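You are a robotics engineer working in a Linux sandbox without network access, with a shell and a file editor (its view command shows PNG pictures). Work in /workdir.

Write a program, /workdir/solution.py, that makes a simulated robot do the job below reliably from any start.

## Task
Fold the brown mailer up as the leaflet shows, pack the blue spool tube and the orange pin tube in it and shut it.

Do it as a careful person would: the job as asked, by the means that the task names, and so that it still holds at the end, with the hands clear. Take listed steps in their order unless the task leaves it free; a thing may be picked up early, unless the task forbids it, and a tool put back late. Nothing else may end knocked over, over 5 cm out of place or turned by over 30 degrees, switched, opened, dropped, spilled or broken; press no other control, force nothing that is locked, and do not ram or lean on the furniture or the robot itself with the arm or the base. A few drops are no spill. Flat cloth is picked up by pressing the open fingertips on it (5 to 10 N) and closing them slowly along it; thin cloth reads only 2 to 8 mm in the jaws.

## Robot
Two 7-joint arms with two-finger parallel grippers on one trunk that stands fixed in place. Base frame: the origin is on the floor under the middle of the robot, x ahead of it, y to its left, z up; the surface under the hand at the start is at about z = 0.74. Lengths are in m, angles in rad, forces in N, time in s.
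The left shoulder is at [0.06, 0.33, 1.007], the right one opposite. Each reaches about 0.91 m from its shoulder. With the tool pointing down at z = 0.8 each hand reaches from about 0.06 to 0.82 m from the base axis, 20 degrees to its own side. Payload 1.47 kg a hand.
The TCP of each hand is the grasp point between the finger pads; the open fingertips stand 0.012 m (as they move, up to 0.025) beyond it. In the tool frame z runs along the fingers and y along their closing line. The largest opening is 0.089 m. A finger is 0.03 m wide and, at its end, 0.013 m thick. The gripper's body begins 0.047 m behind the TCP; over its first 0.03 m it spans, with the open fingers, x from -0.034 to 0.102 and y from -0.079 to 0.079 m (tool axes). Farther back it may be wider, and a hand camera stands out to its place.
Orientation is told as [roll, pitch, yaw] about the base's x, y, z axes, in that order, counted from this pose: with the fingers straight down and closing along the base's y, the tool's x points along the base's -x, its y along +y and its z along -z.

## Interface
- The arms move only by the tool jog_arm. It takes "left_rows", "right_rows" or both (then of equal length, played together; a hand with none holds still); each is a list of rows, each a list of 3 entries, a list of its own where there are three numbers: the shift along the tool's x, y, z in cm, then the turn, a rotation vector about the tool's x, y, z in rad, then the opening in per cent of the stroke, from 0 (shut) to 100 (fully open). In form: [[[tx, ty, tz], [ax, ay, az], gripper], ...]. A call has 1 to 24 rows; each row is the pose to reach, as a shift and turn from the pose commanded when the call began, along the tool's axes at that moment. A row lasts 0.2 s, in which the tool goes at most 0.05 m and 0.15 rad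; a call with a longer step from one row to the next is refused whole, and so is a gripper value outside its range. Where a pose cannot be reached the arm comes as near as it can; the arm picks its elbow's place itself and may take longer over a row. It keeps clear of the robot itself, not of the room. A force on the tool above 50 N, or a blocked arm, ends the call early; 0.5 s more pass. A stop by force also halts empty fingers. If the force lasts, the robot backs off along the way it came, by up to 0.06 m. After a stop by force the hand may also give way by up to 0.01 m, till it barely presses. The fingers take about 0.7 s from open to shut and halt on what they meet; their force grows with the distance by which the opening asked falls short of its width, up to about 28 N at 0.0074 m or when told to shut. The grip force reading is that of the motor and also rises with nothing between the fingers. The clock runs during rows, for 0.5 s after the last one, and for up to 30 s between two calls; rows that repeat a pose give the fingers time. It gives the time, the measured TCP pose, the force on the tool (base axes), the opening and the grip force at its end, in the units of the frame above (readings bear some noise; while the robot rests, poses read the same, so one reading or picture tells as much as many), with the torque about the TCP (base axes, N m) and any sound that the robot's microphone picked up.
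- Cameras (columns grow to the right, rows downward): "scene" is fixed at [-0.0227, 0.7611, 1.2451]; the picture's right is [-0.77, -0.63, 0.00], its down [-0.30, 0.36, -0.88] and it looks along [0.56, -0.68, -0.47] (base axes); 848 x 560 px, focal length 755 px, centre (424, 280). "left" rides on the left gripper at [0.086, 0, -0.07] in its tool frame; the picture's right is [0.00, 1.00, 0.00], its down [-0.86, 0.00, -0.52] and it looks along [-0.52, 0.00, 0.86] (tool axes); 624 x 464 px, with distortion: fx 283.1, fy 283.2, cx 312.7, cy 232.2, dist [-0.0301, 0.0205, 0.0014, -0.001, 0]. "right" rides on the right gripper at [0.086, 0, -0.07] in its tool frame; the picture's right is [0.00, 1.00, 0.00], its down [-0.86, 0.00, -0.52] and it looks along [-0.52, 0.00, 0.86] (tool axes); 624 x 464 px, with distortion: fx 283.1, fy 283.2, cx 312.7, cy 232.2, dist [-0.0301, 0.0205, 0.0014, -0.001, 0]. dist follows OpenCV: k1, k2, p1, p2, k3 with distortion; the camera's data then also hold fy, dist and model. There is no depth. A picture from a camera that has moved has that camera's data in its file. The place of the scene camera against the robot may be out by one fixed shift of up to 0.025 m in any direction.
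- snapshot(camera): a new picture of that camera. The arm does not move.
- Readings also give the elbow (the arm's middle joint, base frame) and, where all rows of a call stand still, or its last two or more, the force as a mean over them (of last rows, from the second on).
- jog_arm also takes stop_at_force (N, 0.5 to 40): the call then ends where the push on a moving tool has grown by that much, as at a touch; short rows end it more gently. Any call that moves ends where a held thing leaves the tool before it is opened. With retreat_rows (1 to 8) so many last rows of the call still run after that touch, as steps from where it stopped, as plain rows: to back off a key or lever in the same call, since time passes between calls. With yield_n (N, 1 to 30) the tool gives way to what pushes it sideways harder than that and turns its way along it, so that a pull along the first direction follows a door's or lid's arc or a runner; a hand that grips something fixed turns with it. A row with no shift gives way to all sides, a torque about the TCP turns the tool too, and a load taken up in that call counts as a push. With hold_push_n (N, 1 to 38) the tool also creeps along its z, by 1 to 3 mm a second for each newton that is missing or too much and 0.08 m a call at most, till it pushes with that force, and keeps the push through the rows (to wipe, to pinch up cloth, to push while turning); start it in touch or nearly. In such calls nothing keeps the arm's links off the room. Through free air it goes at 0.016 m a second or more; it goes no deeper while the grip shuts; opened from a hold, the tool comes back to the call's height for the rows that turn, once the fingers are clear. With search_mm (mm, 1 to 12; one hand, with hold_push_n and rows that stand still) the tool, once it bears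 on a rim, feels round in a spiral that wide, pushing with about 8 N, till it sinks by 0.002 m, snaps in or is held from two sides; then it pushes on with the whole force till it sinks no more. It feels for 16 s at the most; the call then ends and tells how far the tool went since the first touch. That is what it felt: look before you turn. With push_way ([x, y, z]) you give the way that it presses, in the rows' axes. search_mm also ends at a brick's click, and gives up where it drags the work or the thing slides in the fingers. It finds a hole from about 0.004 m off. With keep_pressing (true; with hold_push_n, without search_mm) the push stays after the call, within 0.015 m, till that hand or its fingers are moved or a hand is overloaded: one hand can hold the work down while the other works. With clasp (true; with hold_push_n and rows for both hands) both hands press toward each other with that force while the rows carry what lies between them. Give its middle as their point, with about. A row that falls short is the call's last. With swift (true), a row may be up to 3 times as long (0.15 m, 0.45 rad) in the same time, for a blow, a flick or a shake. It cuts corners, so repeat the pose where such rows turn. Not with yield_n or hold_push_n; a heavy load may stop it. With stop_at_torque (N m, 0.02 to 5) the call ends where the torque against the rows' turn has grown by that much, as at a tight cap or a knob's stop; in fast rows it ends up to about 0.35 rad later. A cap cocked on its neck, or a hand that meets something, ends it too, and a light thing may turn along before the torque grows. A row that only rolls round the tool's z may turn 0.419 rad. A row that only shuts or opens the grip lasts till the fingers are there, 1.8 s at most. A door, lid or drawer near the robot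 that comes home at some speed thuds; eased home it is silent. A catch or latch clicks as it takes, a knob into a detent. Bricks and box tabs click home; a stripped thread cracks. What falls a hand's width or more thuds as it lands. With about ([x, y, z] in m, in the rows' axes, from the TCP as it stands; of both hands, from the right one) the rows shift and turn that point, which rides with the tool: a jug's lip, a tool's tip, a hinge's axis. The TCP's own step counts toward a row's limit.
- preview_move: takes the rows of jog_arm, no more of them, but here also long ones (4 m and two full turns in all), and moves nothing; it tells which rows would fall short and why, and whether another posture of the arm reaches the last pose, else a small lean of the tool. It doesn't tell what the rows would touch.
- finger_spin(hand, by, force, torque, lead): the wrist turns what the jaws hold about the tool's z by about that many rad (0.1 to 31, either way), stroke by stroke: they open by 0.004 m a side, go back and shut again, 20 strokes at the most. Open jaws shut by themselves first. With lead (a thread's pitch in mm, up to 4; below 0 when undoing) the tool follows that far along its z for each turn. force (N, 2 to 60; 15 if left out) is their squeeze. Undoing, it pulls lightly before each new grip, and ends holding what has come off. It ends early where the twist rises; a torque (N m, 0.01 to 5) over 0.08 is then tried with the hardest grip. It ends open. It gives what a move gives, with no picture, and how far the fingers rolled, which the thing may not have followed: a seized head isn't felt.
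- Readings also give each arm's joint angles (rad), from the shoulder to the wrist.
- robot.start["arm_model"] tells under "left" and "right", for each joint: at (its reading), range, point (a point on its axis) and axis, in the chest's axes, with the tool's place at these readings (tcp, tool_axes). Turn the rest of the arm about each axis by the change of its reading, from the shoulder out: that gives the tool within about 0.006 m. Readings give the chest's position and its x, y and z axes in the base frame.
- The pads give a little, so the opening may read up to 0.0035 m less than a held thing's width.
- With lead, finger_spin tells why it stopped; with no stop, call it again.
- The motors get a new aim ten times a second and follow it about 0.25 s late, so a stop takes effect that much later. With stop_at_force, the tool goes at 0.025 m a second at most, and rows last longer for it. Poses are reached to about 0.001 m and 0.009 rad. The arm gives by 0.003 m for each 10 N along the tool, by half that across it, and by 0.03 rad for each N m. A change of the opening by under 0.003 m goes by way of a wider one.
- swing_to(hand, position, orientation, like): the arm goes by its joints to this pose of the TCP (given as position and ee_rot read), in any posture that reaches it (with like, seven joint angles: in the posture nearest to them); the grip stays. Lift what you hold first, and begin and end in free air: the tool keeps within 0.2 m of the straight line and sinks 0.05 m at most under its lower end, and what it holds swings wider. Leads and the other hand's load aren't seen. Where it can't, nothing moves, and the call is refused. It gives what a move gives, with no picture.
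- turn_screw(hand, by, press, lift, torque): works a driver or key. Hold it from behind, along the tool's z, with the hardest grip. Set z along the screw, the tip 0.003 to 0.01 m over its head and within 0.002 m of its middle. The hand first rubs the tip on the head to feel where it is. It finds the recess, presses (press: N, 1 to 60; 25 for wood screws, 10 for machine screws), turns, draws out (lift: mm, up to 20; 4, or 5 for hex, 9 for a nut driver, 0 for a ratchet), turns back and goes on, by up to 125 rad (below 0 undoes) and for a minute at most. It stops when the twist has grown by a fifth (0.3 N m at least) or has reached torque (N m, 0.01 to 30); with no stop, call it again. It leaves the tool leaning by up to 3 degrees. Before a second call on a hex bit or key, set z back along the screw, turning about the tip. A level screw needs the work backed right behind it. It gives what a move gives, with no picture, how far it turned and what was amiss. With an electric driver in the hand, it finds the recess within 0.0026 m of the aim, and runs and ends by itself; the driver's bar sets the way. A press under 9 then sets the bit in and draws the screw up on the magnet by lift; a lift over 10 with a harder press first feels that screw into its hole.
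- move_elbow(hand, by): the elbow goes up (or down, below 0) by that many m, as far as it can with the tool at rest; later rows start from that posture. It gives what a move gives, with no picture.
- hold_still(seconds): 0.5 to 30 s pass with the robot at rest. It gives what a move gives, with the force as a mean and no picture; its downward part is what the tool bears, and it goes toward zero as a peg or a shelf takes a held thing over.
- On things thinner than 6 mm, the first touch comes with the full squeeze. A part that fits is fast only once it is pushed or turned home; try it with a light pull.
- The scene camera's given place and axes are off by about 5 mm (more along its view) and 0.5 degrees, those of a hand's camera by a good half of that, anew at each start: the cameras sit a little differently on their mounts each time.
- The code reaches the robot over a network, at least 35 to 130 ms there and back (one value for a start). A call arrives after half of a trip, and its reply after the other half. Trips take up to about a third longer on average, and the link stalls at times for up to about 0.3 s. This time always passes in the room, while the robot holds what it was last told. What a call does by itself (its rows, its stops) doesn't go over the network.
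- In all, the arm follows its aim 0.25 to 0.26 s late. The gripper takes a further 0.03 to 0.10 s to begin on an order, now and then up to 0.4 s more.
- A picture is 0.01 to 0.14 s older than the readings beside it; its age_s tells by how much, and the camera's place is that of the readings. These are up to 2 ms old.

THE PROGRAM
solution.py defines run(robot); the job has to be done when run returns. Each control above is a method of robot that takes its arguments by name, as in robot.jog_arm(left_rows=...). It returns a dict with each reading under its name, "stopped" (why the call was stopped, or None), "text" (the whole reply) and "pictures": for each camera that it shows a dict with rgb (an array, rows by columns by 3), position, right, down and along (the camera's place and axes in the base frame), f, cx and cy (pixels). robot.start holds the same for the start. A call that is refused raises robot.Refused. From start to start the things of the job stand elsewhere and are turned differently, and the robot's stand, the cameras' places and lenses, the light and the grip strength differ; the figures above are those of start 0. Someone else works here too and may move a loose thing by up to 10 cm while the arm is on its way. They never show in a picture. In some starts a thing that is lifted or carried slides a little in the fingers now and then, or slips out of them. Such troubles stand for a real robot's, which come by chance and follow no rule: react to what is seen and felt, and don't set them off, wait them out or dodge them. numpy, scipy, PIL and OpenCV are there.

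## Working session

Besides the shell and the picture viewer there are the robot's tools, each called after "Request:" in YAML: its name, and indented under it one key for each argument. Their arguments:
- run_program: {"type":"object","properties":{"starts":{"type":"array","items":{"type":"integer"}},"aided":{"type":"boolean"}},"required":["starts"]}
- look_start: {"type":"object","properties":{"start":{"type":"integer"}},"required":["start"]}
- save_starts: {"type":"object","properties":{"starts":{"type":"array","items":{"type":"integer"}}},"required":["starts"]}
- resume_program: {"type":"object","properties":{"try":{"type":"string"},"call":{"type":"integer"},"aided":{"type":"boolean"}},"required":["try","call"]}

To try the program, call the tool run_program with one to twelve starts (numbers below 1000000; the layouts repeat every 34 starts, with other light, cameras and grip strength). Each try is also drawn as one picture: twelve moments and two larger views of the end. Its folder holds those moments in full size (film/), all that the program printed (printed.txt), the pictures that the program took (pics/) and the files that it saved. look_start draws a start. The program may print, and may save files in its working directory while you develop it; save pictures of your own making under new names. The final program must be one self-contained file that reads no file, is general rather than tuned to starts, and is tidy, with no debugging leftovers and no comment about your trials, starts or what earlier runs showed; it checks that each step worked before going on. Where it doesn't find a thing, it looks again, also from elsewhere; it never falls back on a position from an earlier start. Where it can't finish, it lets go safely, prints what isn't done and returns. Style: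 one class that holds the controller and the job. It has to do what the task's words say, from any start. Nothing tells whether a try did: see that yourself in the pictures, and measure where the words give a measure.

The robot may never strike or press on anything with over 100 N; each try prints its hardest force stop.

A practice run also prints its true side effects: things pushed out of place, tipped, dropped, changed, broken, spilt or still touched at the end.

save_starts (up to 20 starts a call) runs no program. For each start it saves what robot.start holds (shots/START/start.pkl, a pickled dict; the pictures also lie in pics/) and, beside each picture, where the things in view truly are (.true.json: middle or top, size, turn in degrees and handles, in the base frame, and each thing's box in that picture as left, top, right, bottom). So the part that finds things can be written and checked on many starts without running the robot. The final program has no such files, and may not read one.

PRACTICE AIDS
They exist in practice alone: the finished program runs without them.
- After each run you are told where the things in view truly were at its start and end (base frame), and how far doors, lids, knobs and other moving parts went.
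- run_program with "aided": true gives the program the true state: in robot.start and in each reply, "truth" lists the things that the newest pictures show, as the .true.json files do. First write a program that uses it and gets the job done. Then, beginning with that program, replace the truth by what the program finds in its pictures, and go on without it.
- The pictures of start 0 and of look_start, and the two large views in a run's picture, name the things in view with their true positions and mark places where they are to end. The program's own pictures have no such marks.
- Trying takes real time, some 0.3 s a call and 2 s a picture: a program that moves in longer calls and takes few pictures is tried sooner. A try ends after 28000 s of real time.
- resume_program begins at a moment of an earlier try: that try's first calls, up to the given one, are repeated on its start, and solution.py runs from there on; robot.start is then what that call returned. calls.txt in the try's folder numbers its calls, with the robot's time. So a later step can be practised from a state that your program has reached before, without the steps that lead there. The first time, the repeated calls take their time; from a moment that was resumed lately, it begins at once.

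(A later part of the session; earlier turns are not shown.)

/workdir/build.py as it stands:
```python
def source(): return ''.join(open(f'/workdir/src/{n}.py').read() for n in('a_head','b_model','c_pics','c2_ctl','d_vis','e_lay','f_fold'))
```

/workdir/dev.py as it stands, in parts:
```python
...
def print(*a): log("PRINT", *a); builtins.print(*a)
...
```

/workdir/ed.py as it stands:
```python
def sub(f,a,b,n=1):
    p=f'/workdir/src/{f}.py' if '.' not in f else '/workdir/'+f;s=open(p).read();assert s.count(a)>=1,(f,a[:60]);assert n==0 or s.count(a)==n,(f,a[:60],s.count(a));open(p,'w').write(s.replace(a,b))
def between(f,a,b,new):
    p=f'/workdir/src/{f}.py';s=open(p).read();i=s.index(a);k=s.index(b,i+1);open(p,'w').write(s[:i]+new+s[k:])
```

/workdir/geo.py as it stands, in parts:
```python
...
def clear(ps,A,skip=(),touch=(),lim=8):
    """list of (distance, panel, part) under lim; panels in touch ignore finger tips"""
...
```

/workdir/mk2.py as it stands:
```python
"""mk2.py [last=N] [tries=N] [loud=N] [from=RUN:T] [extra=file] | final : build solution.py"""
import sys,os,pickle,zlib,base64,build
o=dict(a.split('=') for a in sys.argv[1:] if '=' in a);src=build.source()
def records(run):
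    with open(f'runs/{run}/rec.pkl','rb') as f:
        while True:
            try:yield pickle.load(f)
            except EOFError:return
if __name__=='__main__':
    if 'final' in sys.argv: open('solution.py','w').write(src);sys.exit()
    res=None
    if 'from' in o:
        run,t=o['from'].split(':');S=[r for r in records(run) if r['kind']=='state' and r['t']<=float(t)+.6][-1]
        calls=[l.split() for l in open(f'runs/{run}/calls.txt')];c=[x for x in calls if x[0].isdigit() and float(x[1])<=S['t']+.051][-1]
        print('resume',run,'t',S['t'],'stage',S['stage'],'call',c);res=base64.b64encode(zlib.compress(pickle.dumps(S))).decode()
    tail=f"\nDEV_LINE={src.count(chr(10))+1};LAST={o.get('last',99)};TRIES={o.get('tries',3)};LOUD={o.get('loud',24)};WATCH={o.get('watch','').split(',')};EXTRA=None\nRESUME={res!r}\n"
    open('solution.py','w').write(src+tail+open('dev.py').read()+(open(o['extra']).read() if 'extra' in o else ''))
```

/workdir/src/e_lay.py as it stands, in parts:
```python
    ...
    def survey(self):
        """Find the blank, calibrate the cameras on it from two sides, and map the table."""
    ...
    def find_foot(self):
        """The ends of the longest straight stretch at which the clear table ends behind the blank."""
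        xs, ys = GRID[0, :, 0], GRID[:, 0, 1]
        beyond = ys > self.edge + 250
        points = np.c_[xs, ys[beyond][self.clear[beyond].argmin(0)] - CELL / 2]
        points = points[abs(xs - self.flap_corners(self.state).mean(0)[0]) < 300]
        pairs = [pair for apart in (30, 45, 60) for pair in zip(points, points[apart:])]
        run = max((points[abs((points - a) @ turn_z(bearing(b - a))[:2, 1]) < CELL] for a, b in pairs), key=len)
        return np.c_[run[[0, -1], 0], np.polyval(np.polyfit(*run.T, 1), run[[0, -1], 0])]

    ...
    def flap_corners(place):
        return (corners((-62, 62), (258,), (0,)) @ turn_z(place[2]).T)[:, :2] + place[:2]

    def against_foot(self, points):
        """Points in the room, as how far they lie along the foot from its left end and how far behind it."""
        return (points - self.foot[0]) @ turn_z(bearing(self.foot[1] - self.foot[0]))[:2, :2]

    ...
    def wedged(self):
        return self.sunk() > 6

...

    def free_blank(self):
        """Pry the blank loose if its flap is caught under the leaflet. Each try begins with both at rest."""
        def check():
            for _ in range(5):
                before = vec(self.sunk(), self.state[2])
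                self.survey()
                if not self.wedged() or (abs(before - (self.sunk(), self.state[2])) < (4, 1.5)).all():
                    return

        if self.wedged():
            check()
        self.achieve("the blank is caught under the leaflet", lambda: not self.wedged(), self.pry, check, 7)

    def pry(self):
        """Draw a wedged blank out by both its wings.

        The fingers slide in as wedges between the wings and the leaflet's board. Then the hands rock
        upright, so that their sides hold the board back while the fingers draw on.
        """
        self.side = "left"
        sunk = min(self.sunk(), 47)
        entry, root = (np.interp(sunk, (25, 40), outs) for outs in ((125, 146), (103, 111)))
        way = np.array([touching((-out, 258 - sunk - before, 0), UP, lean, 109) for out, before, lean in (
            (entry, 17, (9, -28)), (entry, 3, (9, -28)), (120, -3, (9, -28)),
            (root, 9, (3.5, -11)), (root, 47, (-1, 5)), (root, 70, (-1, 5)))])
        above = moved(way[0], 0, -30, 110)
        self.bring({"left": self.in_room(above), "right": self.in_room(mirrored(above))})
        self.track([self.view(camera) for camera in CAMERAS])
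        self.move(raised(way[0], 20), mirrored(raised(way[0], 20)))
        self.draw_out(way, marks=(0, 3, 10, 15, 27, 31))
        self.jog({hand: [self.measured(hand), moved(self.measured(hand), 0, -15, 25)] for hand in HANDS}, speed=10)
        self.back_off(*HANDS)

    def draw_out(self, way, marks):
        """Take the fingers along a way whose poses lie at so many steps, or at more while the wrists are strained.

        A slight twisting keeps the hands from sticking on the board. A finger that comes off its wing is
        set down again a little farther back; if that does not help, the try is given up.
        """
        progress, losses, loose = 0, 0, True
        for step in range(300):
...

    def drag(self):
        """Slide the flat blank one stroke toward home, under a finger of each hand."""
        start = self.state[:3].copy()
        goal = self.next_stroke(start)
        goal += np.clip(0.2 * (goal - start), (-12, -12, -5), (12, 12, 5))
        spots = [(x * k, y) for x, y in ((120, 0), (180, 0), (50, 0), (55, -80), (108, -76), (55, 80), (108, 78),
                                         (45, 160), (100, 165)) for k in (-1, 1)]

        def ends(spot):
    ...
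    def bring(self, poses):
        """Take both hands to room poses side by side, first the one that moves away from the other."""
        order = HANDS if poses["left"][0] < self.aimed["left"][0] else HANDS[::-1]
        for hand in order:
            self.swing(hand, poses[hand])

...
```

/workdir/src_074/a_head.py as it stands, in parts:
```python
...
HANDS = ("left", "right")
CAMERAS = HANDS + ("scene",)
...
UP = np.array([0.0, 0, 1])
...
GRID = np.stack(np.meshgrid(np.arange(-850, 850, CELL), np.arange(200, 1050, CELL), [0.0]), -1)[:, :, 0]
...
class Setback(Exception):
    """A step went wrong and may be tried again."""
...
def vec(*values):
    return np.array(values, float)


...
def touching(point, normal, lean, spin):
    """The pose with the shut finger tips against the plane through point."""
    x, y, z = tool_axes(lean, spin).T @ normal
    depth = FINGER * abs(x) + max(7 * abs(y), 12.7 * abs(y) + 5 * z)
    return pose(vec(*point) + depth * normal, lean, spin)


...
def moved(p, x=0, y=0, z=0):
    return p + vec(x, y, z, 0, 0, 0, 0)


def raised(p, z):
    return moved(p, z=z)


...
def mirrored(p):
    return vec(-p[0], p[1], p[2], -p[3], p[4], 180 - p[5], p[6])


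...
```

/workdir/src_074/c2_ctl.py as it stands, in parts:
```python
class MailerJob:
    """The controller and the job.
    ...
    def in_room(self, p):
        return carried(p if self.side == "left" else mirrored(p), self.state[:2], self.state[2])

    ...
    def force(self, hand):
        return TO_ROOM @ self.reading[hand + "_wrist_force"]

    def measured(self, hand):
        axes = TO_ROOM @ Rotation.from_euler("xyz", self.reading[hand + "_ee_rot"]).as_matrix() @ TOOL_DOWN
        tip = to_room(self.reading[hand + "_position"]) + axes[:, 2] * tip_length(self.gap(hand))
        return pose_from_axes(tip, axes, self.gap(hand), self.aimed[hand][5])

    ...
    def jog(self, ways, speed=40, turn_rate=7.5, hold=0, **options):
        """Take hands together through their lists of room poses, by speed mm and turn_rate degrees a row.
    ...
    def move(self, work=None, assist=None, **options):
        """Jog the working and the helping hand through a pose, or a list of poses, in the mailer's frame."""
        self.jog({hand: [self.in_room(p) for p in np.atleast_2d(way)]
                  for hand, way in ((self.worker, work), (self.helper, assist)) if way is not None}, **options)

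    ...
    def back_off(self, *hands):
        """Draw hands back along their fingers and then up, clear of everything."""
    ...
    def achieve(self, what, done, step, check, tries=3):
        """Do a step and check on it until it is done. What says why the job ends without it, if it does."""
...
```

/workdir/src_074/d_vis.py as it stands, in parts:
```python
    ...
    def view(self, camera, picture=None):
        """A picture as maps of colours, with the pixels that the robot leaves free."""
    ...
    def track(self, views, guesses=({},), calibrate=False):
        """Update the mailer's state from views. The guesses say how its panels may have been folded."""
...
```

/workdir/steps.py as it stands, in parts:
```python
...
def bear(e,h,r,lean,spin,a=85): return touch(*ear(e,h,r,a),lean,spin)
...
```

Request:
run_program:
  starts: [0,22,34,56,68,90]
  aided: true

```text
start 0: the program ran to its end; ended at 232 s after 148 calls; force stops 1, the hardest at 50 N; side effects: none; picture: runs/078_start0/film.png
truly, at the start (base frame, m): brown mailer middle [0.44, 0.126, 0.742], turned -102.0 degrees; blue spool tube middle [0.382, 0.394, 0.753], turned 134.0 degrees; brown mailer inside top [0.444, 0.125, 0.743], turned -102.0 degrees; orange pin tube middle [0.481, -0.125, 0.753], turned 177.0 degrees; brown mailer left inner wall middle [0.478, 0.305, 0.742], turned to 0.1 degrees (shut 90.0, open 0.0); brown mailer left wall top middle [0.471, 0.273, 0.742], turned to -0.2 degrees (shut 90.0, open 0.0); brown mailer right inner wall middle [0.403, -0.053, 0.742], turned to 0.1 degrees (shut 90.0, open 0.0); brown mailer left outer wall middle [0.464, 0.241, 0.742], turned to -0.4 degrees (shut 90.0, open 0.0); brown mailer right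 wall top middle [0.409, -0.022, 0.742], turned to 0.1 degrees (shut 90.0, open 0.0); brown mailer right back ear middle [0.496, 0.004, 0.742], turned to 0.8 degrees (shut 90.0, open 0.0); brown mailer right outer wall middle [0.416, 0.01, 0.741], turned to 0.4 degrees (shut 90.0, open 0.0); brown mailer left front ear middle [0.384, 0.247, 0.742], turned to -0.0 degrees (shut 90.0, open 0.0); brown mailer left back ear middle [0.54, 0.215, 0.742], turned to -0.0 degrees (shut 90.0, open 0.0); brown mailer right lid wing middle [0.577, -0.004, 0.742], turned to 0.5 degrees (shut 90.0, open 0.0); brown mailer right front ear middle [0.34, 0.037, 0.742], turned to 0.6 degrees (shut 90.0, open 0.0); brown mailer back wall middle [0.52, 0.109, 0.742], turned to -0.0 degrees (shut 90.0, open 0.0)
truly, at the end (base frame, m): brown mailer middle [0.403, 0.103, 0.742], turned -94.0 degrees; blue spool tube middle [0.43, 0.426, 0.753], turned -180.0 degrees; brown mailer inside top [0.407, 0.103, 0.743], turned -94.0 degrees; orange pin tube middle [0.661, -0.24, 0.753], turned 179.0 degrees; brown mailer right back ear middle [0.476, -0.009, 0.742], turned to 0.4 degrees (shut 90.0, open 0.0); brown mailer left back ear middle [0.489, 0.205, 0.742], turned to 0.4 degrees (shut 90.0, open 0.0); brown mailer left wall top middle [0.413, 0.253, 0.742], turned to 0.1 degrees (shut 90.0, open 0.0); brown mailer left inner wall middle [0.415, 0.285, 0.742], turned to 0.1 degrees (shut 90.0, open 0.0); brown mailer left outer wall middle [0.411, 0.221, 0.742], turned to 0.0 degrees (shut 90.0, open 0.0); brown mailer right wall top middle [0.394, -0.048, 0.742], turned to 0.1 degrees (shut 90.0, open 0.0); brown mailer right lid wing middle [0.558, -0.006, 0.742], turned to -0.0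 degrees (shut 90.0, open 0.0); brown mailer right outer wall middle [0.396, -0.015, 0.742], turned to 0.0 degrees (shut 90.0, open 0.0); brown mailer right inner wall middle [0.392, -0.08, 0.742], turned to 0.0 degrees (shut 90.0, open 0.0); brown mailer left lid wing middle [0.57, 0.191, 0.742], turned to -0.0 degrees (shut 90.0, open 0.0); brown mailer back wall middle [0.484, 0.098, 0.742], turned to -0.0 degrees (shut 90.0, open 0.0); brown mailer left front ear middle [0.331, 0.215, 0.742], turned to 0.2 degrees (shut 90.0, open 0.0)
truly, parts that move: brown mailer left inner wall turns from 90 (shut) to 0 (open) degrees: 0.1 at the start, 0.1 to 0.3 on the way, 0.1 at the end; brown mailer left wall top turns from 90 (shut) to 0 (open) degrees: -0.2 at the start, -0.3 to 0.1 on the way, 0.1 at the end; brown mailer right inner wall turns from 90 (shut) to 0 (open) degrees: 0.1 at the start, 0 to 0.3 on the way, 0 at the end; brown mailer left outer wall turns from 90 (shut) to 0 (open) degrees: -0.4 at the start, -0.6 to 0.5 on the way, 0 at the end; brown mailer right wall top turns from 90 (shut) to 0 (open) degrees: 0.1 at the start, -0.1 to 0.1 on the way, 0.1 at the end; brown mailer right back ear turns from 90 (shut) to 0 (open) degrees: 0.8 at the start, 0.4 to 0.8 on the way, 0.4 at the end; brown mailer right outer wall turns from 90 (shut) to 0 (open) degrees: 0.4 at the start, -0.6 to 0.5 on the way, 0 at the end; brown mailer left front ear turns from 90 (shut) to 0 (open) degrees: -0 at the start, -0 to 0.5 on the way, 0.2 at the end
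dev 2 -37.997107123312105

start 22: the program ran to its end; ended at 228 s after 141 calls; force stops 1, the hardest at 50 N; side effects: none; picture: runs/078_start22/film.png
truly, at the start (base frame, m): brown mailer middle [0.474, 0.183, 0.742], turned -119.0 degrees; blue spool tube middle [0.413, 0.409, 0.753], turned -59.0 degrees; brown mailer inside top [0.477, 0.181, 0.744], turned -119.0 degrees; orange pin tube middle [0.483, -0.335, 0.753], turned -20.0 degrees; brown mailer right back ear middle [0.491, 0.051, 0.742], turned to 0.9 degrees (shut 90.0, open 0.0); brown mailer right lid wing middle [0.566, 0.019, 0.742], turned to 0.6 degrees (shut 90.0, open 0.0); brown mailer right inner wall middle [0.385, 0.023, 0.742], turned to 0.1 degrees (shut 90.0, open 0.0); brown mailer right wall top middle [0.4, 0.051, 0.742], turned to 0.1 degrees (shut 90.0, open 0.0); brown mailer right outer wall middle [0.416, 0.08, 0.742], turned to 0.7 degrees (shut 90.0, open 0.0); brown mailer back wall middle [0.545, 0.144, 0.742], turned to -0.0 degrees (shut 90.0, open 0.0); brown mailer lid middle [0.614, 0.105, 0.743], turned to 0.2 degrees (shut 90.0, open 0.0); brown mailer right front ear middle [0.352, 0.128, 0.742], turned to 0.8 degrees (shut 90.0, open 0.0); brown mailer tuck flap middle [0.68, 0.069, 0.744], turned to 1.7 degrees (shut 90.0, open 0.0); brown mailer front wall middle [0.403, 0.222, 0.742], turned to -0.0 degrees (shut 90.0, open 0.0); leaflet middle [0.782, 0.045, 0.873], turned -101.0 degrees; brown mailer left front ear middle [0.456, 0.316, 0.743], turned to -0.0 degrees (shut 90.0, open 0.0)
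truly, at the end (base frame, m): brown mailer middle [0.432, 0.14, 0.742], turned -103.0 degrees; blue spool tube middle [0.478, 0.444, 0.753], turned 0.0 degrees; brown mailer inside top [0.436, 0.139, 0.743], turned -103.0 degrees; orange pin tube middle [0.483, -0.346, 0.753], turned 0.0 degrees; brown mailer left wall top middle [0.466, 0.287, 0.742], turned to -0.0 degrees (shut 90.0, open 0.0); brown mailer left outer wall middle [0.459, 0.255, 0.742], turned to 0.0 degrees (shut 90.0, open 0.0); brown mailer right back ear middle [0.486, 0.017, 0.742], turned to 0.4 degrees (shut 90.0, open 0.0); brown mailer left inner wall middle [0.473, 0.318, 0.742], turned to 0.0 degrees (shut 90.0, open 0.0); brown mailer left back ear middle [0.534, 0.227, 0.742], turned to 0.4 degrees (shut 90.0, open 0.0); brown mailer right wall top middle [0.399, -0.007, 0.742], turned to 0.1 degrees (shut 90.0, open 0.0); brown mailer right inner wall middle [0.392, -0.038, 0.742], turned to 0.1 degrees (shut 90.0, open 0.0); brown mailer right outer wall middle [0.406, 0.025, 0.742], turned to 0.0 degrees (shut 90.0, open 0.0); brown mailer right lid wing middle [0.567, 0.008, 0.742], turned to -0.0 degrees (shut 90.0, open 0.0); brown mailer left front ear middle [0.379, 0.262, 0.742], turned to 0.3 degrees (shut 90.0, open 0.0); brown mailer left lid wing middle [0.611, 0.2, 0.742], turned to -0.0 degrees (shut 90.0, open 0.0); brown mailer back wall middle [0.512, 0.122, 0.742], turned to -0.1 degrees (shut 90.0, open 0.0)
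truly, parts that move: brown mailer right back ear turns from 90 (shut) to 0 (open) degrees: 0.9 at the start, 0.4 to 1.1 on the way, 0.4 at the end; brown mailer right lid wing turns from 90 (shut) to 0 (open) degrees: 0.6 at the start, -2.8 to 0.9 on the way, -0 at the end; brown mailer right inner wall turns from 90 (shut) to 0 (open) degrees: 0.1 at the start, -0 to 0.3 on the way, 0.1 at the end; brown mailer right wall top turns from 90 (shut) to 0 (open) degrees: 0.1 at the start, -0.1 to 0.2 on the way, 0.1 at the end; brown mailer right outer wall turns from 90 (shut) to 0 (open) degrees: 0.7 at the start, -0.2 to 0.9 on the way, 0 at the end; brown mailer back wall turns from 90 (shut) to 0 (open) degrees: -0 at the start, -0.2 to 0.5 on the way, -0.1 at the end; brown mailer lid turns from 90 (shut) to 0 (open) degrees: 0.2 at the start, -0.8 to 1 on the way, 0 at the end; brown mailer right front ear turns from 90 (shut) to 0 (open) degrees: 0.8 at the start, 0.4 to 1 on the way, 0.4 at the end
dev 2 -41.04474959297129

start 34: the program ran to its end; ended at 227 s after 145 calls; force stops 1, the hardest at 50 N; side effects: none; picture: runs/078_start34/film.png
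truly, at the start (base frame, m): brown mailer middle [0.441, 0.125, 0.742], turned -102.0 degrees; blue spool tube middle [0.382, 0.394, 0.753], turned 134.0 degrees; brown mailer inside top [0.445, 0.124, 0.743], turned -102.0 degrees; orange pin tube middle [0.481, -0.125, 0.753], turned 177.0 degrees; brown mailer right back ear middle [0.498, 0.003, 0.742], turned to 0.7 degrees (shut 90.0, open 0.0); brown mailer right wall top middle [0.411, -0.023, 0.742], turned to 0.1 degrees (shut 90.0, open 0.0); brown mailer right outer wall middle [0.418, 0.009, 0.742], turned to 0.3 degrees (shut 90.0, open 0.0); brown mailer right inner wall middle [0.405, -0.055, 0.742], turned to 0.1 degrees (shut 90.0, open 0.0); brown mailer right lid wing middle [0.579, -0.004, 0.742], turned to 0.5 degrees (shut 90.0, open 0.0); brown mailer right front ear middle [0.342, 0.035, 0.742], turned to 0.7 degrees (shut 90.0, open 0.0); brown mailer back wall middle [0.521, 0.108, 0.742], turned to -0.0 degrees (shut 90.0, open 0.0); brown mailer left inner wall middle [0.478, 0.304, 0.742], turned to 0.1 degrees (shut 90.0, open 0.0); brown mailer lid middle [0.598, 0.092, 0.742], turned to 0.7 degrees (shut 90.0, open 0.0); brown mailer front wall middle [0.362, 0.141, 0.742], turned to 0.1 degrees (shut 90.0, open 0.0); brown mailer left wall top middle [0.471, 0.272, 0.742], turned to -0.2 degrees (shut 90.0, open 0.0); leaflet middle [0.764, 0.031, 0.873], turned -94.0 degrees
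truly, at the end (base frame, m): brown mailer middle [0.404, 0.116, 0.742], turned -96.0 degrees; blue spool tube middle [0.432, 0.423, 0.753], turned 180.0 degrees; brown mailer inside top [0.408, 0.116, 0.743], turned -96.0 degrees; orange pin tube middle [0.659, -0.24, 0.753], turned 180.0 degrees; brown mailer right back ear middle [0.472, 0.001, 0.742], turned to 0.3 degrees (shut 90.0, open 0.0); brown mailer left back ear middle [0.494, 0.215, 0.742], turned to 0.3 degrees (shut 90.0, open 0.0); brown mailer left wall top middle [0.419, 0.266, 0.742], turned to -0.0 degrees (shut 90.0, open 0.0); brown mailer left inner wall middle [0.422, 0.298, 0.742], turned to 0.0 degrees (shut 90.0, open 0.0); brown mailer left outer wall middle [0.416, 0.234, 0.742], turned to 0.0 degrees (shut 90.0, open 0.0); brown mailer right lid wing middle [0.554, 0.002, 0.742], turned to 0.4 degrees (shut 90.0, open 0.0); brown mailer right wall top middle [0.389, -0.034, 0.742], turned to 0.1 degrees (shut 90.0, open 0.0); brown mailer right outer wall middle [0.392, -0.001, 0.742], turned to 0.0 degrees (shut 90.0, open 0.0); brown mailer right inner wall middle [0.385, -0.066, 0.742], turned to -0.0 degrees (shut 90.0, open 0.0); brown mailer left lid wing middle [0.574, 0.198, 0.742], turned to -0.0 degrees (shut 90.0, open 0.0); brown mailer back wall middle [0.485, 0.108, 0.742], turned to -0.0 degrees (shut 90.0, open 0.0); brown mailer left front ear middle [0.336, 0.231, 0.742], turned to 0.1 degrees (shut 90.0, open 0.0)
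truly, parts that move: brown mailer right back ear turns from 90 (shut) to 0 (open) degrees: 0.7 at the start, 0.3 to 1 on the way, 0.3 at the end; brown mailer right wall top turns from 90 (shut) to 0 (open) degrees: 0.1 at the start, -0.1 to 0.1 on the way, 0.1 at the end; brown mailer right outer wall turns from 90 (shut) to 0 (open) degrees: 0.3 at the start, -0.4 to 0.5 on the way, 0 at the end; brown mailer right inner wall turns from 90 (shut) to 0 (open) degrees: 0.1 at the start, 0 to 0.3 on the way, -0 at the end; brown mailer right lid wing turns from 90 (shut) to 0 (open) degrees: 0.5 at the start, -2.7 to 7.8 on the way, 0.4 at the end; brown mailer right front ear turns from 90 (shut) to 0 (open) degrees: 0.7 at the start, 0.4 to 0.7 on the way, 0.5 at the end; brown mailer back wall turns from 90 (shut) to 0 (open) degrees: -0 at the start, -0.1 to 0.4 on the way, -0 at the end; brown mailer left inner wall turns from 90 (shut) to 0 (open) degrees: 0.1 at the start, 0 to 0.3 on the way, 0 at the end
dev 2 -37.78028684939793

start 56: the program ran to its end; ended at 167 s after 104 calls; force stops 0; side effects: none; picture: runs/078_start56/film.png
truly, at the start (base frame, m): brown mailer middle [0.474, 0.183, 0.742], turned -119.0 degrees; blue spool tube middle [0.413, 0.409, 0.753], turned -59.0 degrees; brown mailer inside top [0.477, 0.181, 0.744], turned -119.0 degrees; orange pin tube middle [0.483, -0.335, 0.753], turned -20.0 degrees; brown mailer right inner wall middle [0.385, 0.024, 0.742], turned to 0.1 degrees (shut 90.0, open 0.0); brown mailer right back ear middle [0.491, 0.051, 0.742], turned to 0.9 degrees (shut 90.0, open 0.0); brown mailer left front ear middle [0.456, 0.316, 0.744], turned to -0.0 degrees (shut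 90.0, open 0.0); brown mailer right wall top middle [0.4, 0.051, 0.742], turned to 0.1 degrees (shut 90.0, open 0.0); brown mailer right lid wing middle [0.566, 0.019, 0.742], turned to 0.6 degrees (shut 90.0, open 0.0); brown mailer left inner wall middle [0.562, 0.343, 0.743], turned to -0.0 degrees (shut 90.0, open 0.0); brown mailer left wall top middle [0.547, 0.315, 0.743], turned to -0.2 degrees (shut 90.0, open 0.0); brown mailer right outer wall middle [0.416, 0.08, 0.742], turned to 0.7 degrees (shut 90.0, open 0.0); brown mailer left outer wall middle [0.531, 0.287, 0.743], turned to -0.5 degrees (shut 90.0, open 0.0); brown mailer right front ear middle [0.352, 0.128, 0.742], turned to 0.8 degrees (shut 90.0, open 0.0); brown mailer front wall middle [0.403, 0.223, 0.742], turned to -0.0 degrees (shut 90.0, open 0.0); brown mailer back wall middle [0.545, 0.144, 0.742], turned to -0.0 degrees (shut 90.0, open 0.0)
truly, at the end (base frame, m): brown mailer middle [0.418, 0.136, 0.742], turned -101.0 degrees; blue spool tube middle [0.477, 0.44, 0.753], turned 0.0 degrees; brown mailer inside top [0.422, 0.135, 0.743], turned -101.0 degrees; orange pin tube middle [0.479, -0.345, 0.753], turned 0.0 degrees; brown mailer left wall top middle [0.448, 0.284, 0.742], turned to 0.1 degrees (shut 90.0, open 0.0); brown mailer left outer wall middle [0.441, 0.252, 0.742], turned to 0.0 degrees (shut 90.0, open 0.0); brown mailer right back ear middle [0.474, 0.015, 0.742], turned to 0.3 degrees (shut 90.0, open 0.0); brown mailer left inner wall middle [0.454, 0.315, 0.742], turned to 0.1 degrees (shut 90.0, open 0.0); brown mailer left back ear middle [0.517, 0.225, 0.742], turned to 0.3 degrees (shut 90.0, open 0.0); brown mailer right lid wing middle [0.556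, 0.008, 0.742], turned to -0.0 degrees (shut 90.0, open 0.0); brown mailer right wall top middle [0.388, -0.012, 0.742], turned to 0.0 degrees (shut 90.0, open 0.0); brown mailer right outer wall middle [0.394, 0.02, 0.742], turned to 0.0 degrees (shut 90.0, open 0.0); brown mailer right inner wall middle [0.381, -0.043, 0.742], turned to 0.0 degrees (shut 90.0, open 0.0); brown mailer left front ear middle [0.361, 0.257, 0.742], turned to 0.1 degrees (shut 90.0, open 0.0); brown mailer left lid wing middle [0.595, 0.201, 0.742], turned to 0.0 degrees (shut 90.0, open 0.0); brown mailer back wall middle [0.497, 0.12, 0.742], turned to -0.1 degrees (shut 90.0, open 0.0)
truly, parts that move: brown mailer right inner wall turns from 90 (shut) to 0 (open) degrees: 0.1 at the start, -0 to 0.3 on the way, 0 at the end; brown mailer right back ear turns from 90 (shut) to 0 (open) degrees: 0.9 at the start, 0.3 to 1.1 on the way, 0.3 at the end; brown mailer left front ear turns from 90 (shut) to 0 (open) degrees: -0 at the start, -0 to 0.1 on the way, 0.1 at the end; brown mailer right wall top turns from 90 (shut) to 0 (open) degrees: 0.1 at the start, -0.1 to 0.1 on the way, 0 at the end; brown mailer right lid wing turns from 90 (shut) to 0 (open) degrees: 0.6 at the start, -2.6 to 1 on the way, -0 at the end; brown mailer left inner wall turns from 90 (shut) to 0 (open) degrees: -0 at the start, -0 to 0.2 on the way, 0.1 at the end; brown mailer left wall top turns from 90 (shut) to 0 (open) degrees: -0.2 at the start, -0.2 to 0.1 on the way, 0.1 at the end; brown mailer right outer wall turns from 90 (shut) to 0 (open) degrees: 0.7 at the start, -0.3 to 0.9 on the way, 0 at the end
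dev 1 -39.616346704347485

start 68: the program ran to its end; ended at 248 s after 150 calls; force stops 1, the hardest at 50 N; side effects: none; picture: runs/078_start68/film.png
truly, at the start (base frame, m): brown mailer middle [0.441, 0.125, 0.742], turned -102.0 degrees; blue spool tube middle [0.382, 0.394, 0.753], turned 134.0 degrees; brown mailer inside top [0.445, 0.124, 0.743], turned -102.0 degrees; orange pin tube middle [0.481, -0.125, 0.753], turned 177.0 degrees; brown mailer right inner wall middle [0.404, -0.054, 0.742], turned to 0.1 degrees (shut 90.0, open 0.0); brown mailer right wall top middle [0.411, -0.023, 0.742], turned to 0.1 degrees (shut 90.0, open 0.0); brown mailer right back ear middle [0.497, 0.004, 0.742], turned to 0.7 degrees (shut 90.0, open 0.0); brown mailer right outer wall middle [0.417, 0.01, 0.742], turned to 0.3 degrees (shut 90.0, open 0.0); brown mailer right lid wing middle [0.579, -0.004, 0.742], turned to 0.4 degrees (shut 90.0, open 0.0); brown mailer right front ear middle [0.342, 0.036, 0.742], turned to 0.7 degrees (shut 90.0, open 0.0); brown mailer back wall middle [0.521, 0.109, 0.742], turned to -0.0 degrees (shut 90.0, open 0.0); brown mailer left inner wall middle [0.479, 0.304, 0.742], turned to 0.1 degrees (shut 90.0, open 0.0); brown mailer lid middle [0.599, 0.092, 0.742], turned to 0.7 degrees (shut 90.0, open 0.0); brown mailer left wall top middle [0.472, 0.273, 0.742], turned to -0.2 degrees (shut 90.0, open 0.0); brown mailer left outer wall middle [0.465, 0.241, 0.742], turned to -0.5 degrees (shut 90.0, open 0.0); brown mailer front wall middle [0.362, 0.142, 0.742], turned to 0.1 degrees (shut 90.0, open 0.0)
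truly, at the end (base frame, m): brown mailer middle [0.411, 0.097, 0.742], turned -93.0 degrees; blue spool tube middle [0.428, 0.425, 0.753], turned -180.0 degrees; brown mailer inside top [0.415, 0.097, 0.743], turned -93.0 degrees; orange pin tube middle [0.658, -0.24, 0.753], turned -180.0 degrees; brown mailer right back ear middle [0.485, -0.014, 0.742], turned to 0.3 degrees (shut 90.0, open 0.0); brown mailer left back ear middle [0.495, 0.2, 0.742], turned to 0.5 degrees (shut 90.0, open 0.0); brown mailer left wall top middle [0.418, 0.247, 0.742], turned to 0.0 degrees (shut 90.0, open 0.0); brown mailer left inner wall middle [0.419, 0.279, 0.742], turned to 0.1 degrees (shut 90.0, open 0.0); brown mailer left outer wall middle [0.416, 0.215, 0.742], turned to 0.0 degrees (shut 90.0, open 0.0); brown mailer right wall top middle [0.403, -0.054, 0.742], turned to -0.0 degrees (shut 90.0, open 0.0); brown mailer right outer wall middle [0.405, -0.021, 0.742], turned to 0.0 degrees (shut 90.0, open 0.0); brown mailer right inner wall middle [0.402, -0.086, 0.742], turned to 0.1 degrees (shut 90.0, open 0.0); brown mailer right lid wing middle [0.566, -0.009, 0.742], turned to -0.0 degrees (shut 90.0, open 0.0); brown mailer left lid wing middle [0.576, 0.187, 0.742], turned to -0.0 degrees (shut 90.0, open 0.0); brown mailer back wall middle [0.492, 0.093, 0.742], turned to -0.1 degrees (shut 90.0, open 0.0); brown mailer left front ear middle [0.336, 0.208, 0.742], turned to 0.3 degrees (shut 90.0, open 0.0)
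truly, parts that move: brown mailer right inner wall turns from 90 (shut) to 0 (open) degrees: 0.1 at the start, 0 to 0.3 on the way, 0.1 at the end; brown mailer right wall top turns from 90 (shut) to 0 (open) degrees: 0.1 at the start, -0.1 to 0.1 on the way, -0 at the end; brown mailer right back ear turns from 90 (shut) to 0 (open) degrees: 0.7 at the start, 0.2 to 0.8 on the way, 0.3 at the end; brown mailer right outer wall turns from 90 (shut) to 0 (open) degrees: 0.3 at the start, -0.5 to 0.5 on the way, 0 at the end; brown mailer right lid wing turns from 90 (shut) to 0 (open) degrees: 0.4 at the start, -2.8 to 1.4 on the way, -0 at the end; brown mailer right front ear turns from 90 (shut) to 0 (open) degrees: 0.7 at the start, 0.2 to 0.7 on the way, 0.2 at the end; brown mailer back wall turns from 90 (shut) to 0 (open) degrees: -0 at the start, -0.2 to 0.4 on the way, -0.1 at the end; brown mailer left inner wall turns from 90 (shut) to 0 (open) degrees: 0.1 at the start, 0.1 to 0.3 on the way, 0.1 at the end
dev 2 -39.80890969671172

start 90: the program ran to its end; ended at 175 s after 109 calls; force stops 0; side effects: none; picture: runs/078_start90/film.png
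truly, at the start (base frame, m): brown mailer middle [0.474, 0.183, 0.742], turned -119.0 degrees; blue spool tube middle [0.413, 0.409, 0.753], turned -59.0 degrees; brown mailer inside top [0.477, 0.181, 0.744], turned -119.0 degrees; orange pin tube middle [0.483, -0.335, 0.753], turned -20.0 degrees; brown mailer right inner wall middle [0.385, 0.024, 0.742], turned to 0.1 degrees (shut 90.0, open 0.0); brown mailer right back ear middle [0.491, 0.051, 0.742], turned to 0.9 degrees (shut 90.0, open 0.0); brown mailer right wall top middle [0.4, 0.052, 0.741], turned to 0.1 degrees (shut 90.0, open 0.0); brown mailer right lid wing middle [0.566, 0.019, 0.742], turned to 0.6 degrees (shut 90.0, open 0.0); brown mailer left front ear middle [0.456, 0.316, 0.744], turned to -0.0 degrees (shut 90.0, open 0.0); brown mailer front wall middle [0.403, 0.223, 0.742], turned to -0.0 degrees (shut 90.0, open 0.0); brown mailer right outer wall middle [0.416, 0.08, 0.741], turned to 0.6 degrees (shut 90.0, open 0.0); brown mailer left outer wall middle [0.531, 0.287, 0.743], turned to -0.5 degrees (shut 90.0, open 0.0); brown mailer left wall top middle [0.547, 0.315, 0.743], turned to -0.2 degrees (shut 90.0, open 0.0); brown mailer right front ear middle [0.352, 0.128, 0.742], turned to 0.8 degrees (shut 90.0, open 0.0); brown mailer left inner wall middle [0.562, 0.343, 0.743], turned to -0.0 degrees (shut 90.0, open 0.0); brown mailer back wall middle [0.545, 0.144, 0.742], turned to -0.0 degrees (shut 90.0, open 0.0)
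truly, at the end (base frame, m): brown mailer middle [0.417, 0.131, 0.742], turned -101.0 degrees; blue spool tube middle [0.478, 0.445, 0.753], turned 0.0 degrees; brown mailer inside top [0.421, 0.13, 0.743], turned -101.0 degrees; orange pin tube middle [0.484, -0.345, 0.753], turned -1.0 degrees; brown mailer left wall top middle [0.446, 0.279, 0.742], turned to 0.0 degrees (shut 90.0, open 0.0); brown mailer right back ear middle [0.475, 0.01, 0.742], turned to 0.6 degrees (shut 90.0, open 0.0); brown mailer left outer wall middle [0.44, 0.247, 0.742], turned to 0.0 degrees (shut 90.0, open 0.0); brown mailer left inner wall middle [0.452, 0.31, 0.742], turned to 0.1 degrees (shut 90.0, open 0.0); brown mailer left back ear middle [0.516, 0.221, 0.742], turned to 0.3 degrees (shut 90.0, open 0.0); brown mailer right lid wing middle [0.556, 0.003, 0.742], turned to -0.0 degrees (shut 90.0, open 0.0); brown mailer right wall top middle [0.388, -0.017, 0.742], turned to 0.0 degrees (shut 90.0, open 0.0); brown mailer right outer wall middle [0.395, 0.015, 0.742], turned to 0.0 degrees (shut 90.0, open 0.0); brown mailer right inner wall middle [0.382, -0.049, 0.742], turned to -0.0 degrees (shut 90.0, open 0.0); brown mailer left front ear middle [0.36, 0.252, 0.742], turned to 0.1 degrees (shut 90.0, open 0.0); brown mailer left lid wing middle [0.594, 0.197, 0.742], turned to -0.0 degrees (shut 90.0, open 0.0); brown mailer back wall middle [0.497, 0.115, 0.742], turned to -0.1 degrees (shut 90.0, open 0.0)
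truly, parts that move: brown mailer right inner wall turns from 90 (shut) to 0 (open) degrees: 0.1 at the start, -0 to 0.3 on the way, -0 at the end; brown mailer right back ear turns from 90 (shut) to 0 (open) degrees: 0.9 at the start, 0.6 to 1.1 on the way, 0.6 at the end; brown mailer right wall top turns from 90 (shut) to 0 (open) degrees: 0.1 at the start, -0.1 to 0.2 on the way, 0 at the end; brown mailer right lid wing turns from 90 (shut) to 0 (open) degrees: 0.6 at the start, -2.4 to 1 on the way, -0 at the end; brown mailer left front ear turns from 90 (shut) to 0 (open) degrees: -0 at the start, -0 to 0.1 on the way, 0.1 at the end; brown mailer front wall turns from 90 (shut) to 0 (open) degrees: -0 at the start, -0 to 0.3 on the way, 0.2 at the end; brown mailer right outer wall turns from 90 (shut) to 0 (open) degrees: 0.6 at the start, -0.2 to 0.9 on the way, 0 at the end; brown mailer left outer wall turns from 90 (shut) to 0 (open) degrees: -0.5 at the start, -0.6 to 0.2 on the way, 0 at the end
dev 1 -37.016052703161876
```

```bash
cd /workdir; for s in 0 22 34 56 68 90; do echo "-- $s"; grep "^t[0-9]\|VARIANT\|SETB\|Trace" runs/078_start$s/log.txt | sed 's/  */ /g; s/tknan.*//; s/ h0\/-*0 k0//; s/ tk[0-9]* lid-*[0-9]//; s/ pz[0-9]//; s/(the readings.*//' | cut -c1-150; done
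```

```text
-- 0
 SETBACK the tube slipped out
t109 SUNK 45 back -0 
VARIANT I servo+fast
t134 STOP 4.0 row 6 (right hand): F L(-31 772 -5) fl 32 50 w0/-2 (0 0 1) T0.0 z0.5 a-7 (2 -2 8) T0.1 z3.3 a-8
t164 SUNK 45 back 10 
VARIANT J servo+servo
t198 rocked L(-29 789 -4) fl -20 -20 w0/1 (5 6 22) T0.5 z-0.1 a4 (2 9 19) T0.6 z-0.2 a4
t200 pulled L(-29 789 -4) fl -32 -32 w-0/-0 (1 6 10) T0.2 z0.1 a6 (1 7 10) T0.2 z-0.0 a5
t231 SUNK -38 back 25 
-- 22
t118 SUNK 47 back -2 
VARIANT L open+fast
t137 STOP 4.0 row 7 (left hand): F t w-2/-2 (-1 1 4) T0.1 z3.7 a4 (2 -4 10) T0.1 z2.9 a2
t166 SUNK 48 back 11 
VARIANT K servo+medium
t196 rocked L(-51 816 -13) fl -16 -18 w1/1 (2 5 12) T0.4 z-0.0 a6 (0 7 14) T0.3 z0.1 a4
t199 pulled L(-51 816 -13) fl -35 -35 w-0/-0 (1 4 11) T0.2 z0.3 a6 (-0 6 10) T0.2 z0.0 a5
t228 SUNK -41 back 32 
-- 34
t104 SUNK 47 back -3 
VARIANT I servo+fast
t130 STOP 4.0 row 7 (right hand): F L(-35 771 -6) fl 49 44 w-2/-1 (0 1 2) T0.1 z4.1 a-6 (-1 -1 3) T0.0 z4.0 a-8
t159 SUNK 46 back 8 
VARIANT J servo+servo
t194 rocked L(-36 787 -6) fl -18 -18 w1/1 (7 7 21) T0.4 z0.0 a4 (2 8 20) T0.6 z-0.2 a3
t196 pulled L(-36 787 -6) fl -31 -31 w-0/1 (1 5 9) T0.2 z0.1 a6 (-0 6 10) T0.2 z0.1 a5
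t226 SUNK -38 back 22 
-- 56
t103 SUNK 45 back -1 
VARIANT K servo+medium
t134 rocked L(-46 800 -12) fl -13 -13 w1/1 (3 8 13) T0.3 z0.0 a5 (1 7 14) T0.4 z-0.1 a3
t136 pulled L(-46 800 -12) fl -35 -33 w-0/-0 (0 5 8) T0.2 z0.1 a6 (0 6 10) T0.1 z0.0 a5
t166 SUNK -40 back 16 
-- 68
t107 SUNK 45 back -1 
VARIANT K servo+medium
t138 STOP 4.0 row 17 (right hand): F L(-32 780 -3) fl 53 53 
t189 SUNK 46 back 14 
VARIANT I servo+fast
t215 rocked L(-32 799 -3) fl -12 -12 w1/1 (6 3 18) T0.3 z-0.1 a4 (3 5 15) T0.2 z0.0 a4
t217 pulled L(-32 799 -3) fl -32 -32 w-0/-0 (1 6 10) T0.2 z-0.2 a6 (0 5 8) T0.2 z-0.2 a6
t247 SUNK -40 back 34 
-- 90
t118 SUNK 46 back -2 
VARIANT I servo+fast
t144 rocked L(-46 798 -13) fl -16 -12 w1/0 (4 5 13) T0.3 z0.0 a5 (3 2 16) T0.1 z-0.1 a3
t146 pulled L(-46 798 -13) fl -33 -29 w-0/-0 (0 5 9) T0.2 z-0.0 a6 (1 6 11) T0.1 z0.2 a5
t175 SUNK -37 back 16 
```

```bash
cd /workdir
cp -r src src_075
cat > e14.py <<'EOF'
from ed import *
between('e_lay','    def free_blank(self):','    def drag(self):','''    def free_blank(self):
        """Pry the blank loose if its flap is caught under the leaflet. Each try begins with both at rest."""
        def step():
            self.pry(extra=np.clip(-self.against_foot(first_foot)[1], 0, 25))

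        def check():
            for _ in range(5):
                before = vec(self.sunk(), self.state[2])
                self.survey()
                if not self.wedged() or (abs(before - (self.sunk(), self.state[2])) < (4, 1.5)).all():
                    return

        first_foot = self.foot.mean(0)
        if self.wedged():
            check()
        self.achieve("the blank is caught under the leaflet", lambda: not self.wedged(), step, check, 9)

    def pry(self, extra):
        """Draw a wedged blank out by both its wings, and the leaflet back toward its place by extra.

        The fingers slide in as wedges between the wings and the leaflet's board. Then the hands rock
        upright, so that their sides hold the board back while the fingers draw on.
        """
        self.side = "left"
        sunk = min(self.sunk(), 47)
        entry = np.interp(sunk, (25, 40), (125, 150))
        way = np.array([touching((-out, 258 - sunk - before, 0), UP, lean, 109) for out, before, lean in (
            (entry, 17, (9, -28)), (entry, 1, (9, -28)), (123, -3, (9, -28)),
            (105, 9, (-10, -11)), (105, 52 + extra, (-4, 7)), (105, 75 + extra, (-4, 7)))])
        above = moved(way[0], 0, -30, 110)
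        self.bring({"left": self.in_room(above), "right": self.in_room(mirrored(above))})
        self.track([self.view(camera) for camera in CAMERAS])
        for heights, speed in (((20,), 40), ((7, 7, -6), 10)):
            down = [raised(way[0], height) for height in heights]
            self.move(down, list(map(mirrored, down)), speed=speed, hold=1)
        try:
            self.draw_out(way, tight=sunk < 35)
        finally:
            self.jog({hand: [self.measured(hand), moved(self.measured(hand), 0, -15, 25)] for hand in HANDS}, speed=10)
        self.back_off(*HANDS)

    def draw_out(self, way, tight):
        """Take the fingers along the way of prying, no faster than the wrists can bear.

        A tight flap creeps out slowly, and a slight twisting keeps the hands from sticking on the board meanwhile.
        """
        marks, progress = (0, 3, 10, 16, 22, 25), 0
        pace, most_strain, twist = (0.5, 2.2, 4) if tight else (1, 3, 0)
        for step in range(300):
            goal, rocking = vec(*(np.interp(progress, marks, column) for column in way.T)), progress > marks[3]
            goal[5] += twist * rocking * (-1) ** step
            self.press_toward(goal, np.interp(progress, (0, 3, 6, 13, 16, 22, 25), (8, 12, 21, 21, 25, 25, 15)),
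                              5 if rocking else 10)
            if any(p[2] > touching(2.2 * UP, UP, p[3:5], p[5])[2] for p in map(self.measured, HANDS)):
                raise Setback("a finger came off its wing")
            if progress >= marks[-1]:
                return
            strain = max(abs(self.reading[hand + "_wrist_torque"][1]) for hand in HANDS)
            progress += pace * np.clip(most_strain - strain, -0.5, 1)

    def press_toward(self, goal, push, sideways):
        """Take both hands, mirrored and pushing down, to a pose, making up for their give (sideways by so much)."""
        least, most, ways = vec(-sideways, -14, -4, 0, 0, 0, 0), vec(sideways, 14, 1.2, 0, 0, 0, 0), {}
        for hand, p in zip(HANDS, map(self.in_room, (goal, mirrored(goal)))):
            error, p = p - self.measured(hand), raised(p, -push / 1.6)
            error[2] = 0.3 * (self.force(hand)[2] - push)
            ways[hand] = [p + np.clip(self.aimed[hand] + 0.7 * error - p, least, most)]
        self.jog(ways, speed=8, turn_rate=5, hold=1)

''')
sub('e_lay','''        points = points[abs(xs - self.flap_corners(self.state).mean(0)[0]) < 300]
        pairs = [pair for apart in (30, 45, 60) for pair in zip(points, points[apart:])]''','''        beside_flap = abs(xs - self.flap_corners(self.state).mean(0)[0])
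        points = points[(85 < beside_flap) & (beside_flap < 300)]
        pairs = [pair for apart in (15, 25, 35, 50) for pair in zip(points, points[apart:])]''')
EOF
cat ed.py; PYTHONPATH=. python3 e14.py; grep -c "def drag" src/e_lay.py; cat t39.py t38.py
```

```text
def sub(f,a,b,n=1):
    p=f'/workdir/src/{f}.py' if '.' not in f else '/workdir/'+f;s=open(p).read();assert s.count(a)>=1,(f,a[:60]);assert n==0 or s.count(a)==n,(f,a[:60],s.count(a));open(p,'w').write(s.replace(a,b))
def between(f,a,b,new):
    p=f'/workdir/src/{f}.py';s=open(p).read();i=s.index(a);k=s.index(b,i+1);open(p,'w').write(s[:i]+new+s[k:])
1
import sys,glob,numpy as np,build,types,cv2
from mk2 import records
S=types.ModuleType('S'); exec(build.source(),S.__dict__)
np.set_printoptions(precision=0,suppress=True)
out={}
for d in sorted(glob.glob('runs/0[4-7]*')):
    run=d[5:]
    try:
        seen=None
        for r in records(run):
            if r['kind']=='state' and r['d'].get('clear') is not None and (seen is None or not np.array_equal(seen,r['d']['clear'])):
                j=S.MailerJob.__new__(S.MailerJob); j.__dict__.update(r['d']); seen=j.clear
                if j.clear.shape!=S.GRID.shape[:2] or r['t']>40 and run!='072_start0': continue
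                j.foot=j.find_foot(); out.setdefault(int(run.split('start')[1])%34,[]).append((round(j.sunk()),round(np.linalg.norm(j.foot[1]-j.foot[0]))))
    except Exception as e: pass
for k in sorted(out): print(k,sorted(set(out[k]))[::max(1,len(set(out[k]))//5)])
import sys,numpy as np,build,types,cv2
from mk2 import records
S=types.ModuleType('S'); exec(build.source(),S.__dict__)
np.set_printoptions(precision=0,suppress=True)
ims=[]
for run in sys.argv[1:]:
    seen=None
    for r in records(run):
        if r['kind']=='state' and r['d'].get('foot') is not None and (seen is None or not np.array_equal(seen,r['d']['foot'])):
            j=S.MailerJob.__new__(S.MailerJob); j.__dict__.update(r['d']); seen=j.foot
            if r['t']<250: continue
            print(run,round(r['t']),j.state[:3],j.foot.ravel(),'sunk %.0f'%j.sunk(), j.against_foot(j.flap_corners(j.state)).ravel())
            im=cv2.cvtColor(j.clear*200,cv2.COLOR_GRAY2BGR); px=lambda p:tuple(int(v) for v in (p-S.GRID[0,0,:2])/S.CELL)
            cv2.line(im,px(j.foot[0]),px(j.foot[1]),(0,0,255)); [cv2.circle(im,px(c),2,(255,0,0)) for c in j.flap_corners(j.state)]
            ims.append(im[::-1])
n=4; ims+= [0*ims[0]]*(-len(ims)%n)
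cv2.imwrite('view/m.png',np.vstack([np.hstack(ims[i:i+n]) for i in range(0,len(ims),n)]))
```

```bash
cd /workdir; cat > t40.py <<'EOF'
import sys,glob,numpy as np,build,types,cv2
from mk2 import records
S=types.ModuleType('S'); exec(build.source(),S.__dict__)
out={}
for d in sorted(glob.glob('runs/0[4-9]*')):
    run=d[5:]; lay=int(run.split('start')[1])%34
    try:
        seen=None; line=[]
        for r in records(run):
            if r['kind']=='state' and r['d'].get('clear') is not None and (seen is None or not np.array_equal(seen,r['d']['clear'])):
                j=S.MailerJob.__new__(S.MailerJob); j.__dict__.update(r['d']); seen=j.clear
                if j.clear.shape!=S.GRID.shape[:2]: continue
                old=round(j.sunk()) if getattr(j,'foot',None) is not None else None
                j.foot=j.find_foot(); v=round(j.sunk()); L=round(np.linalg.norm(j.foot[1]-j.foot[0]))
                if lay in (0,14,22):
                    if run>='075': line.append(f"{v}" + (f"({old})" if old is None or abs(old-v)>3 else "") + (f"L{L}" if L<330 else ""))
                elif r['t']<40: out.setdefault(lay,[]).append((v,L))
        if line: print(run,*line)
    except FileNotFoundError: pass
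print({k:(max(v)[0],min(x[1] for x in v),len(v)) for k,v in sorted(out.items())})
EOF
python3 t40.py
```

```text
075_start0 44 58(46) 56(45) 55(45) 30 47(38) 44(37) 49(39) 39
075_start14 21 21 -35
075_start22 38 48 47 47 59(47) 60(47) 47 46(-15)
075_start34 46 48 41 -100(-17)L175
075_start48 22 23 -34
075_start56 41 49(45) 47 46 48 49 46 -100(11)L146 -100(18)L125
075_start68 45 56(45) 55(46) 47 -100L185
075_start90 37 47 48 47 47 46 46 47 46
076_start0 42 59(45) 42(32)
076_start102 43 47 57(46)
076_start124 36 47 -11
076_start22 37 48 47
076_start34 46 49 48
076_start56 40 48 129(47)
076_start68 45 46 47
076_start90 37 47 47
077_start0 42 59(45) 57(47) 58(45) 57(44)
077_start22 36 48 47 47 47
077_start34 46 49 52(46) 51(47) 48
077_start56 40 48 47 47 47
077_start68 45 46 49 54(46) 55(45)
077_start90 38 47 48 47 48
078_start0 45 59(45) 56(45) -38
078_start22 38 47 47 -41
078_start34 47(43) 49 55(46) -38
078_start56 41 48 -40
078_start68 46 46 48 -40
078_start90 37 47 -37
{1: (-59, 407, 3), 2: (-100, 210, 3), 3: (-3, 419, 3), 4: (-100, 400, 3), 5: (1, 315, 3), 6: (-16, 392, 3), 7: (-100, 212, 3), 8: (-100, 140, 3), 9: (-100, 210, 3), 10: (-100, 211, 4), 11: (-45, 200, 3), 12: (-100, 175, 3), 13: (-100, 180, 2), 15: (-77, 415, 2), 16: (-40, 415, 2), 17: (-5, 414, 1), 18: (-100, 445, 3), 19: (-9, 415, 1), 20: (-44, 395, 1), 21: (-34, 419, 1), 23: (-100, 511, 2), 24: (-78, 415, 1), 25: (-3, 420, 3), 26: (-46, 410, 1), 27: (-100, 210, 1), 28: (-41, 420, 1), 29: (-33, 407, 3), 30: (-100, 210, 1), 31: (-22, 420, 1), 32: (-100, 210, 1), 33: (-44, 413, 3)}
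```

```bash
cd /workdir; cat > t41.py <<'EOF'
import sys,numpy as np,build,types,cv2
from mk2 import records
S=types.ModuleType('S'); exec(build.source(),S.__dict__)
ims=[]
for spec in sys.argv[1:]:
    run,k=spec.split(':'); seen=None; js=[]
    for r in records(run):
        if r['kind']=='state' and r['d'].get('clear') is not None and (seen is None or not np.array_equal(seen,r['d']['clear'])):
            j=S.MailerJob.__new__(S.MailerJob); j.__dict__.update(r['d']); seen=j.clear; js.append(j)
    j=js[int(k)]; j.foot=j.find_foot()
    im=cv2.cvtColor(j.clear*200,cv2.COLOR_GRAY2BGR); px=lambda p:tuple(int(v) for v in (p-S.GRID[0,0,:2])/S.CELL)
    cv2.line(im,px(j.foot[0]),px(j.foot[1]),(0,0,255)); [cv2.circle(im,px(c),1,(255,0,0)) for c in j.flap_corners(j.state)]
    im=cv2.resize(im[::-1][10:130,80:260],None,fx=2,fy=2,interpolation=0); cv2.putText(im,spec+' %.0f'%j.sunk(),(2,230),0,.5,(255,0,0)); ims.append(im)
n=4; ims+= [0*ims[0]]*(-len(ims)%n)
cv2.imwrite('view/m.png',np.vstack([np.hstack(ims[i:i+n]) for i in range(0,len(ims),n)]))
EOF
python3 t41.py 075_start34:-1 075_start56:-2 075_start56:-1 075_start68:-1 076_start56:-1 077_start0:1 075_start0:4 076_start0:-1 078_start0:-1 075_start14:0 075_start22:-1 076_start124:-1
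```

```text
(no output)
```

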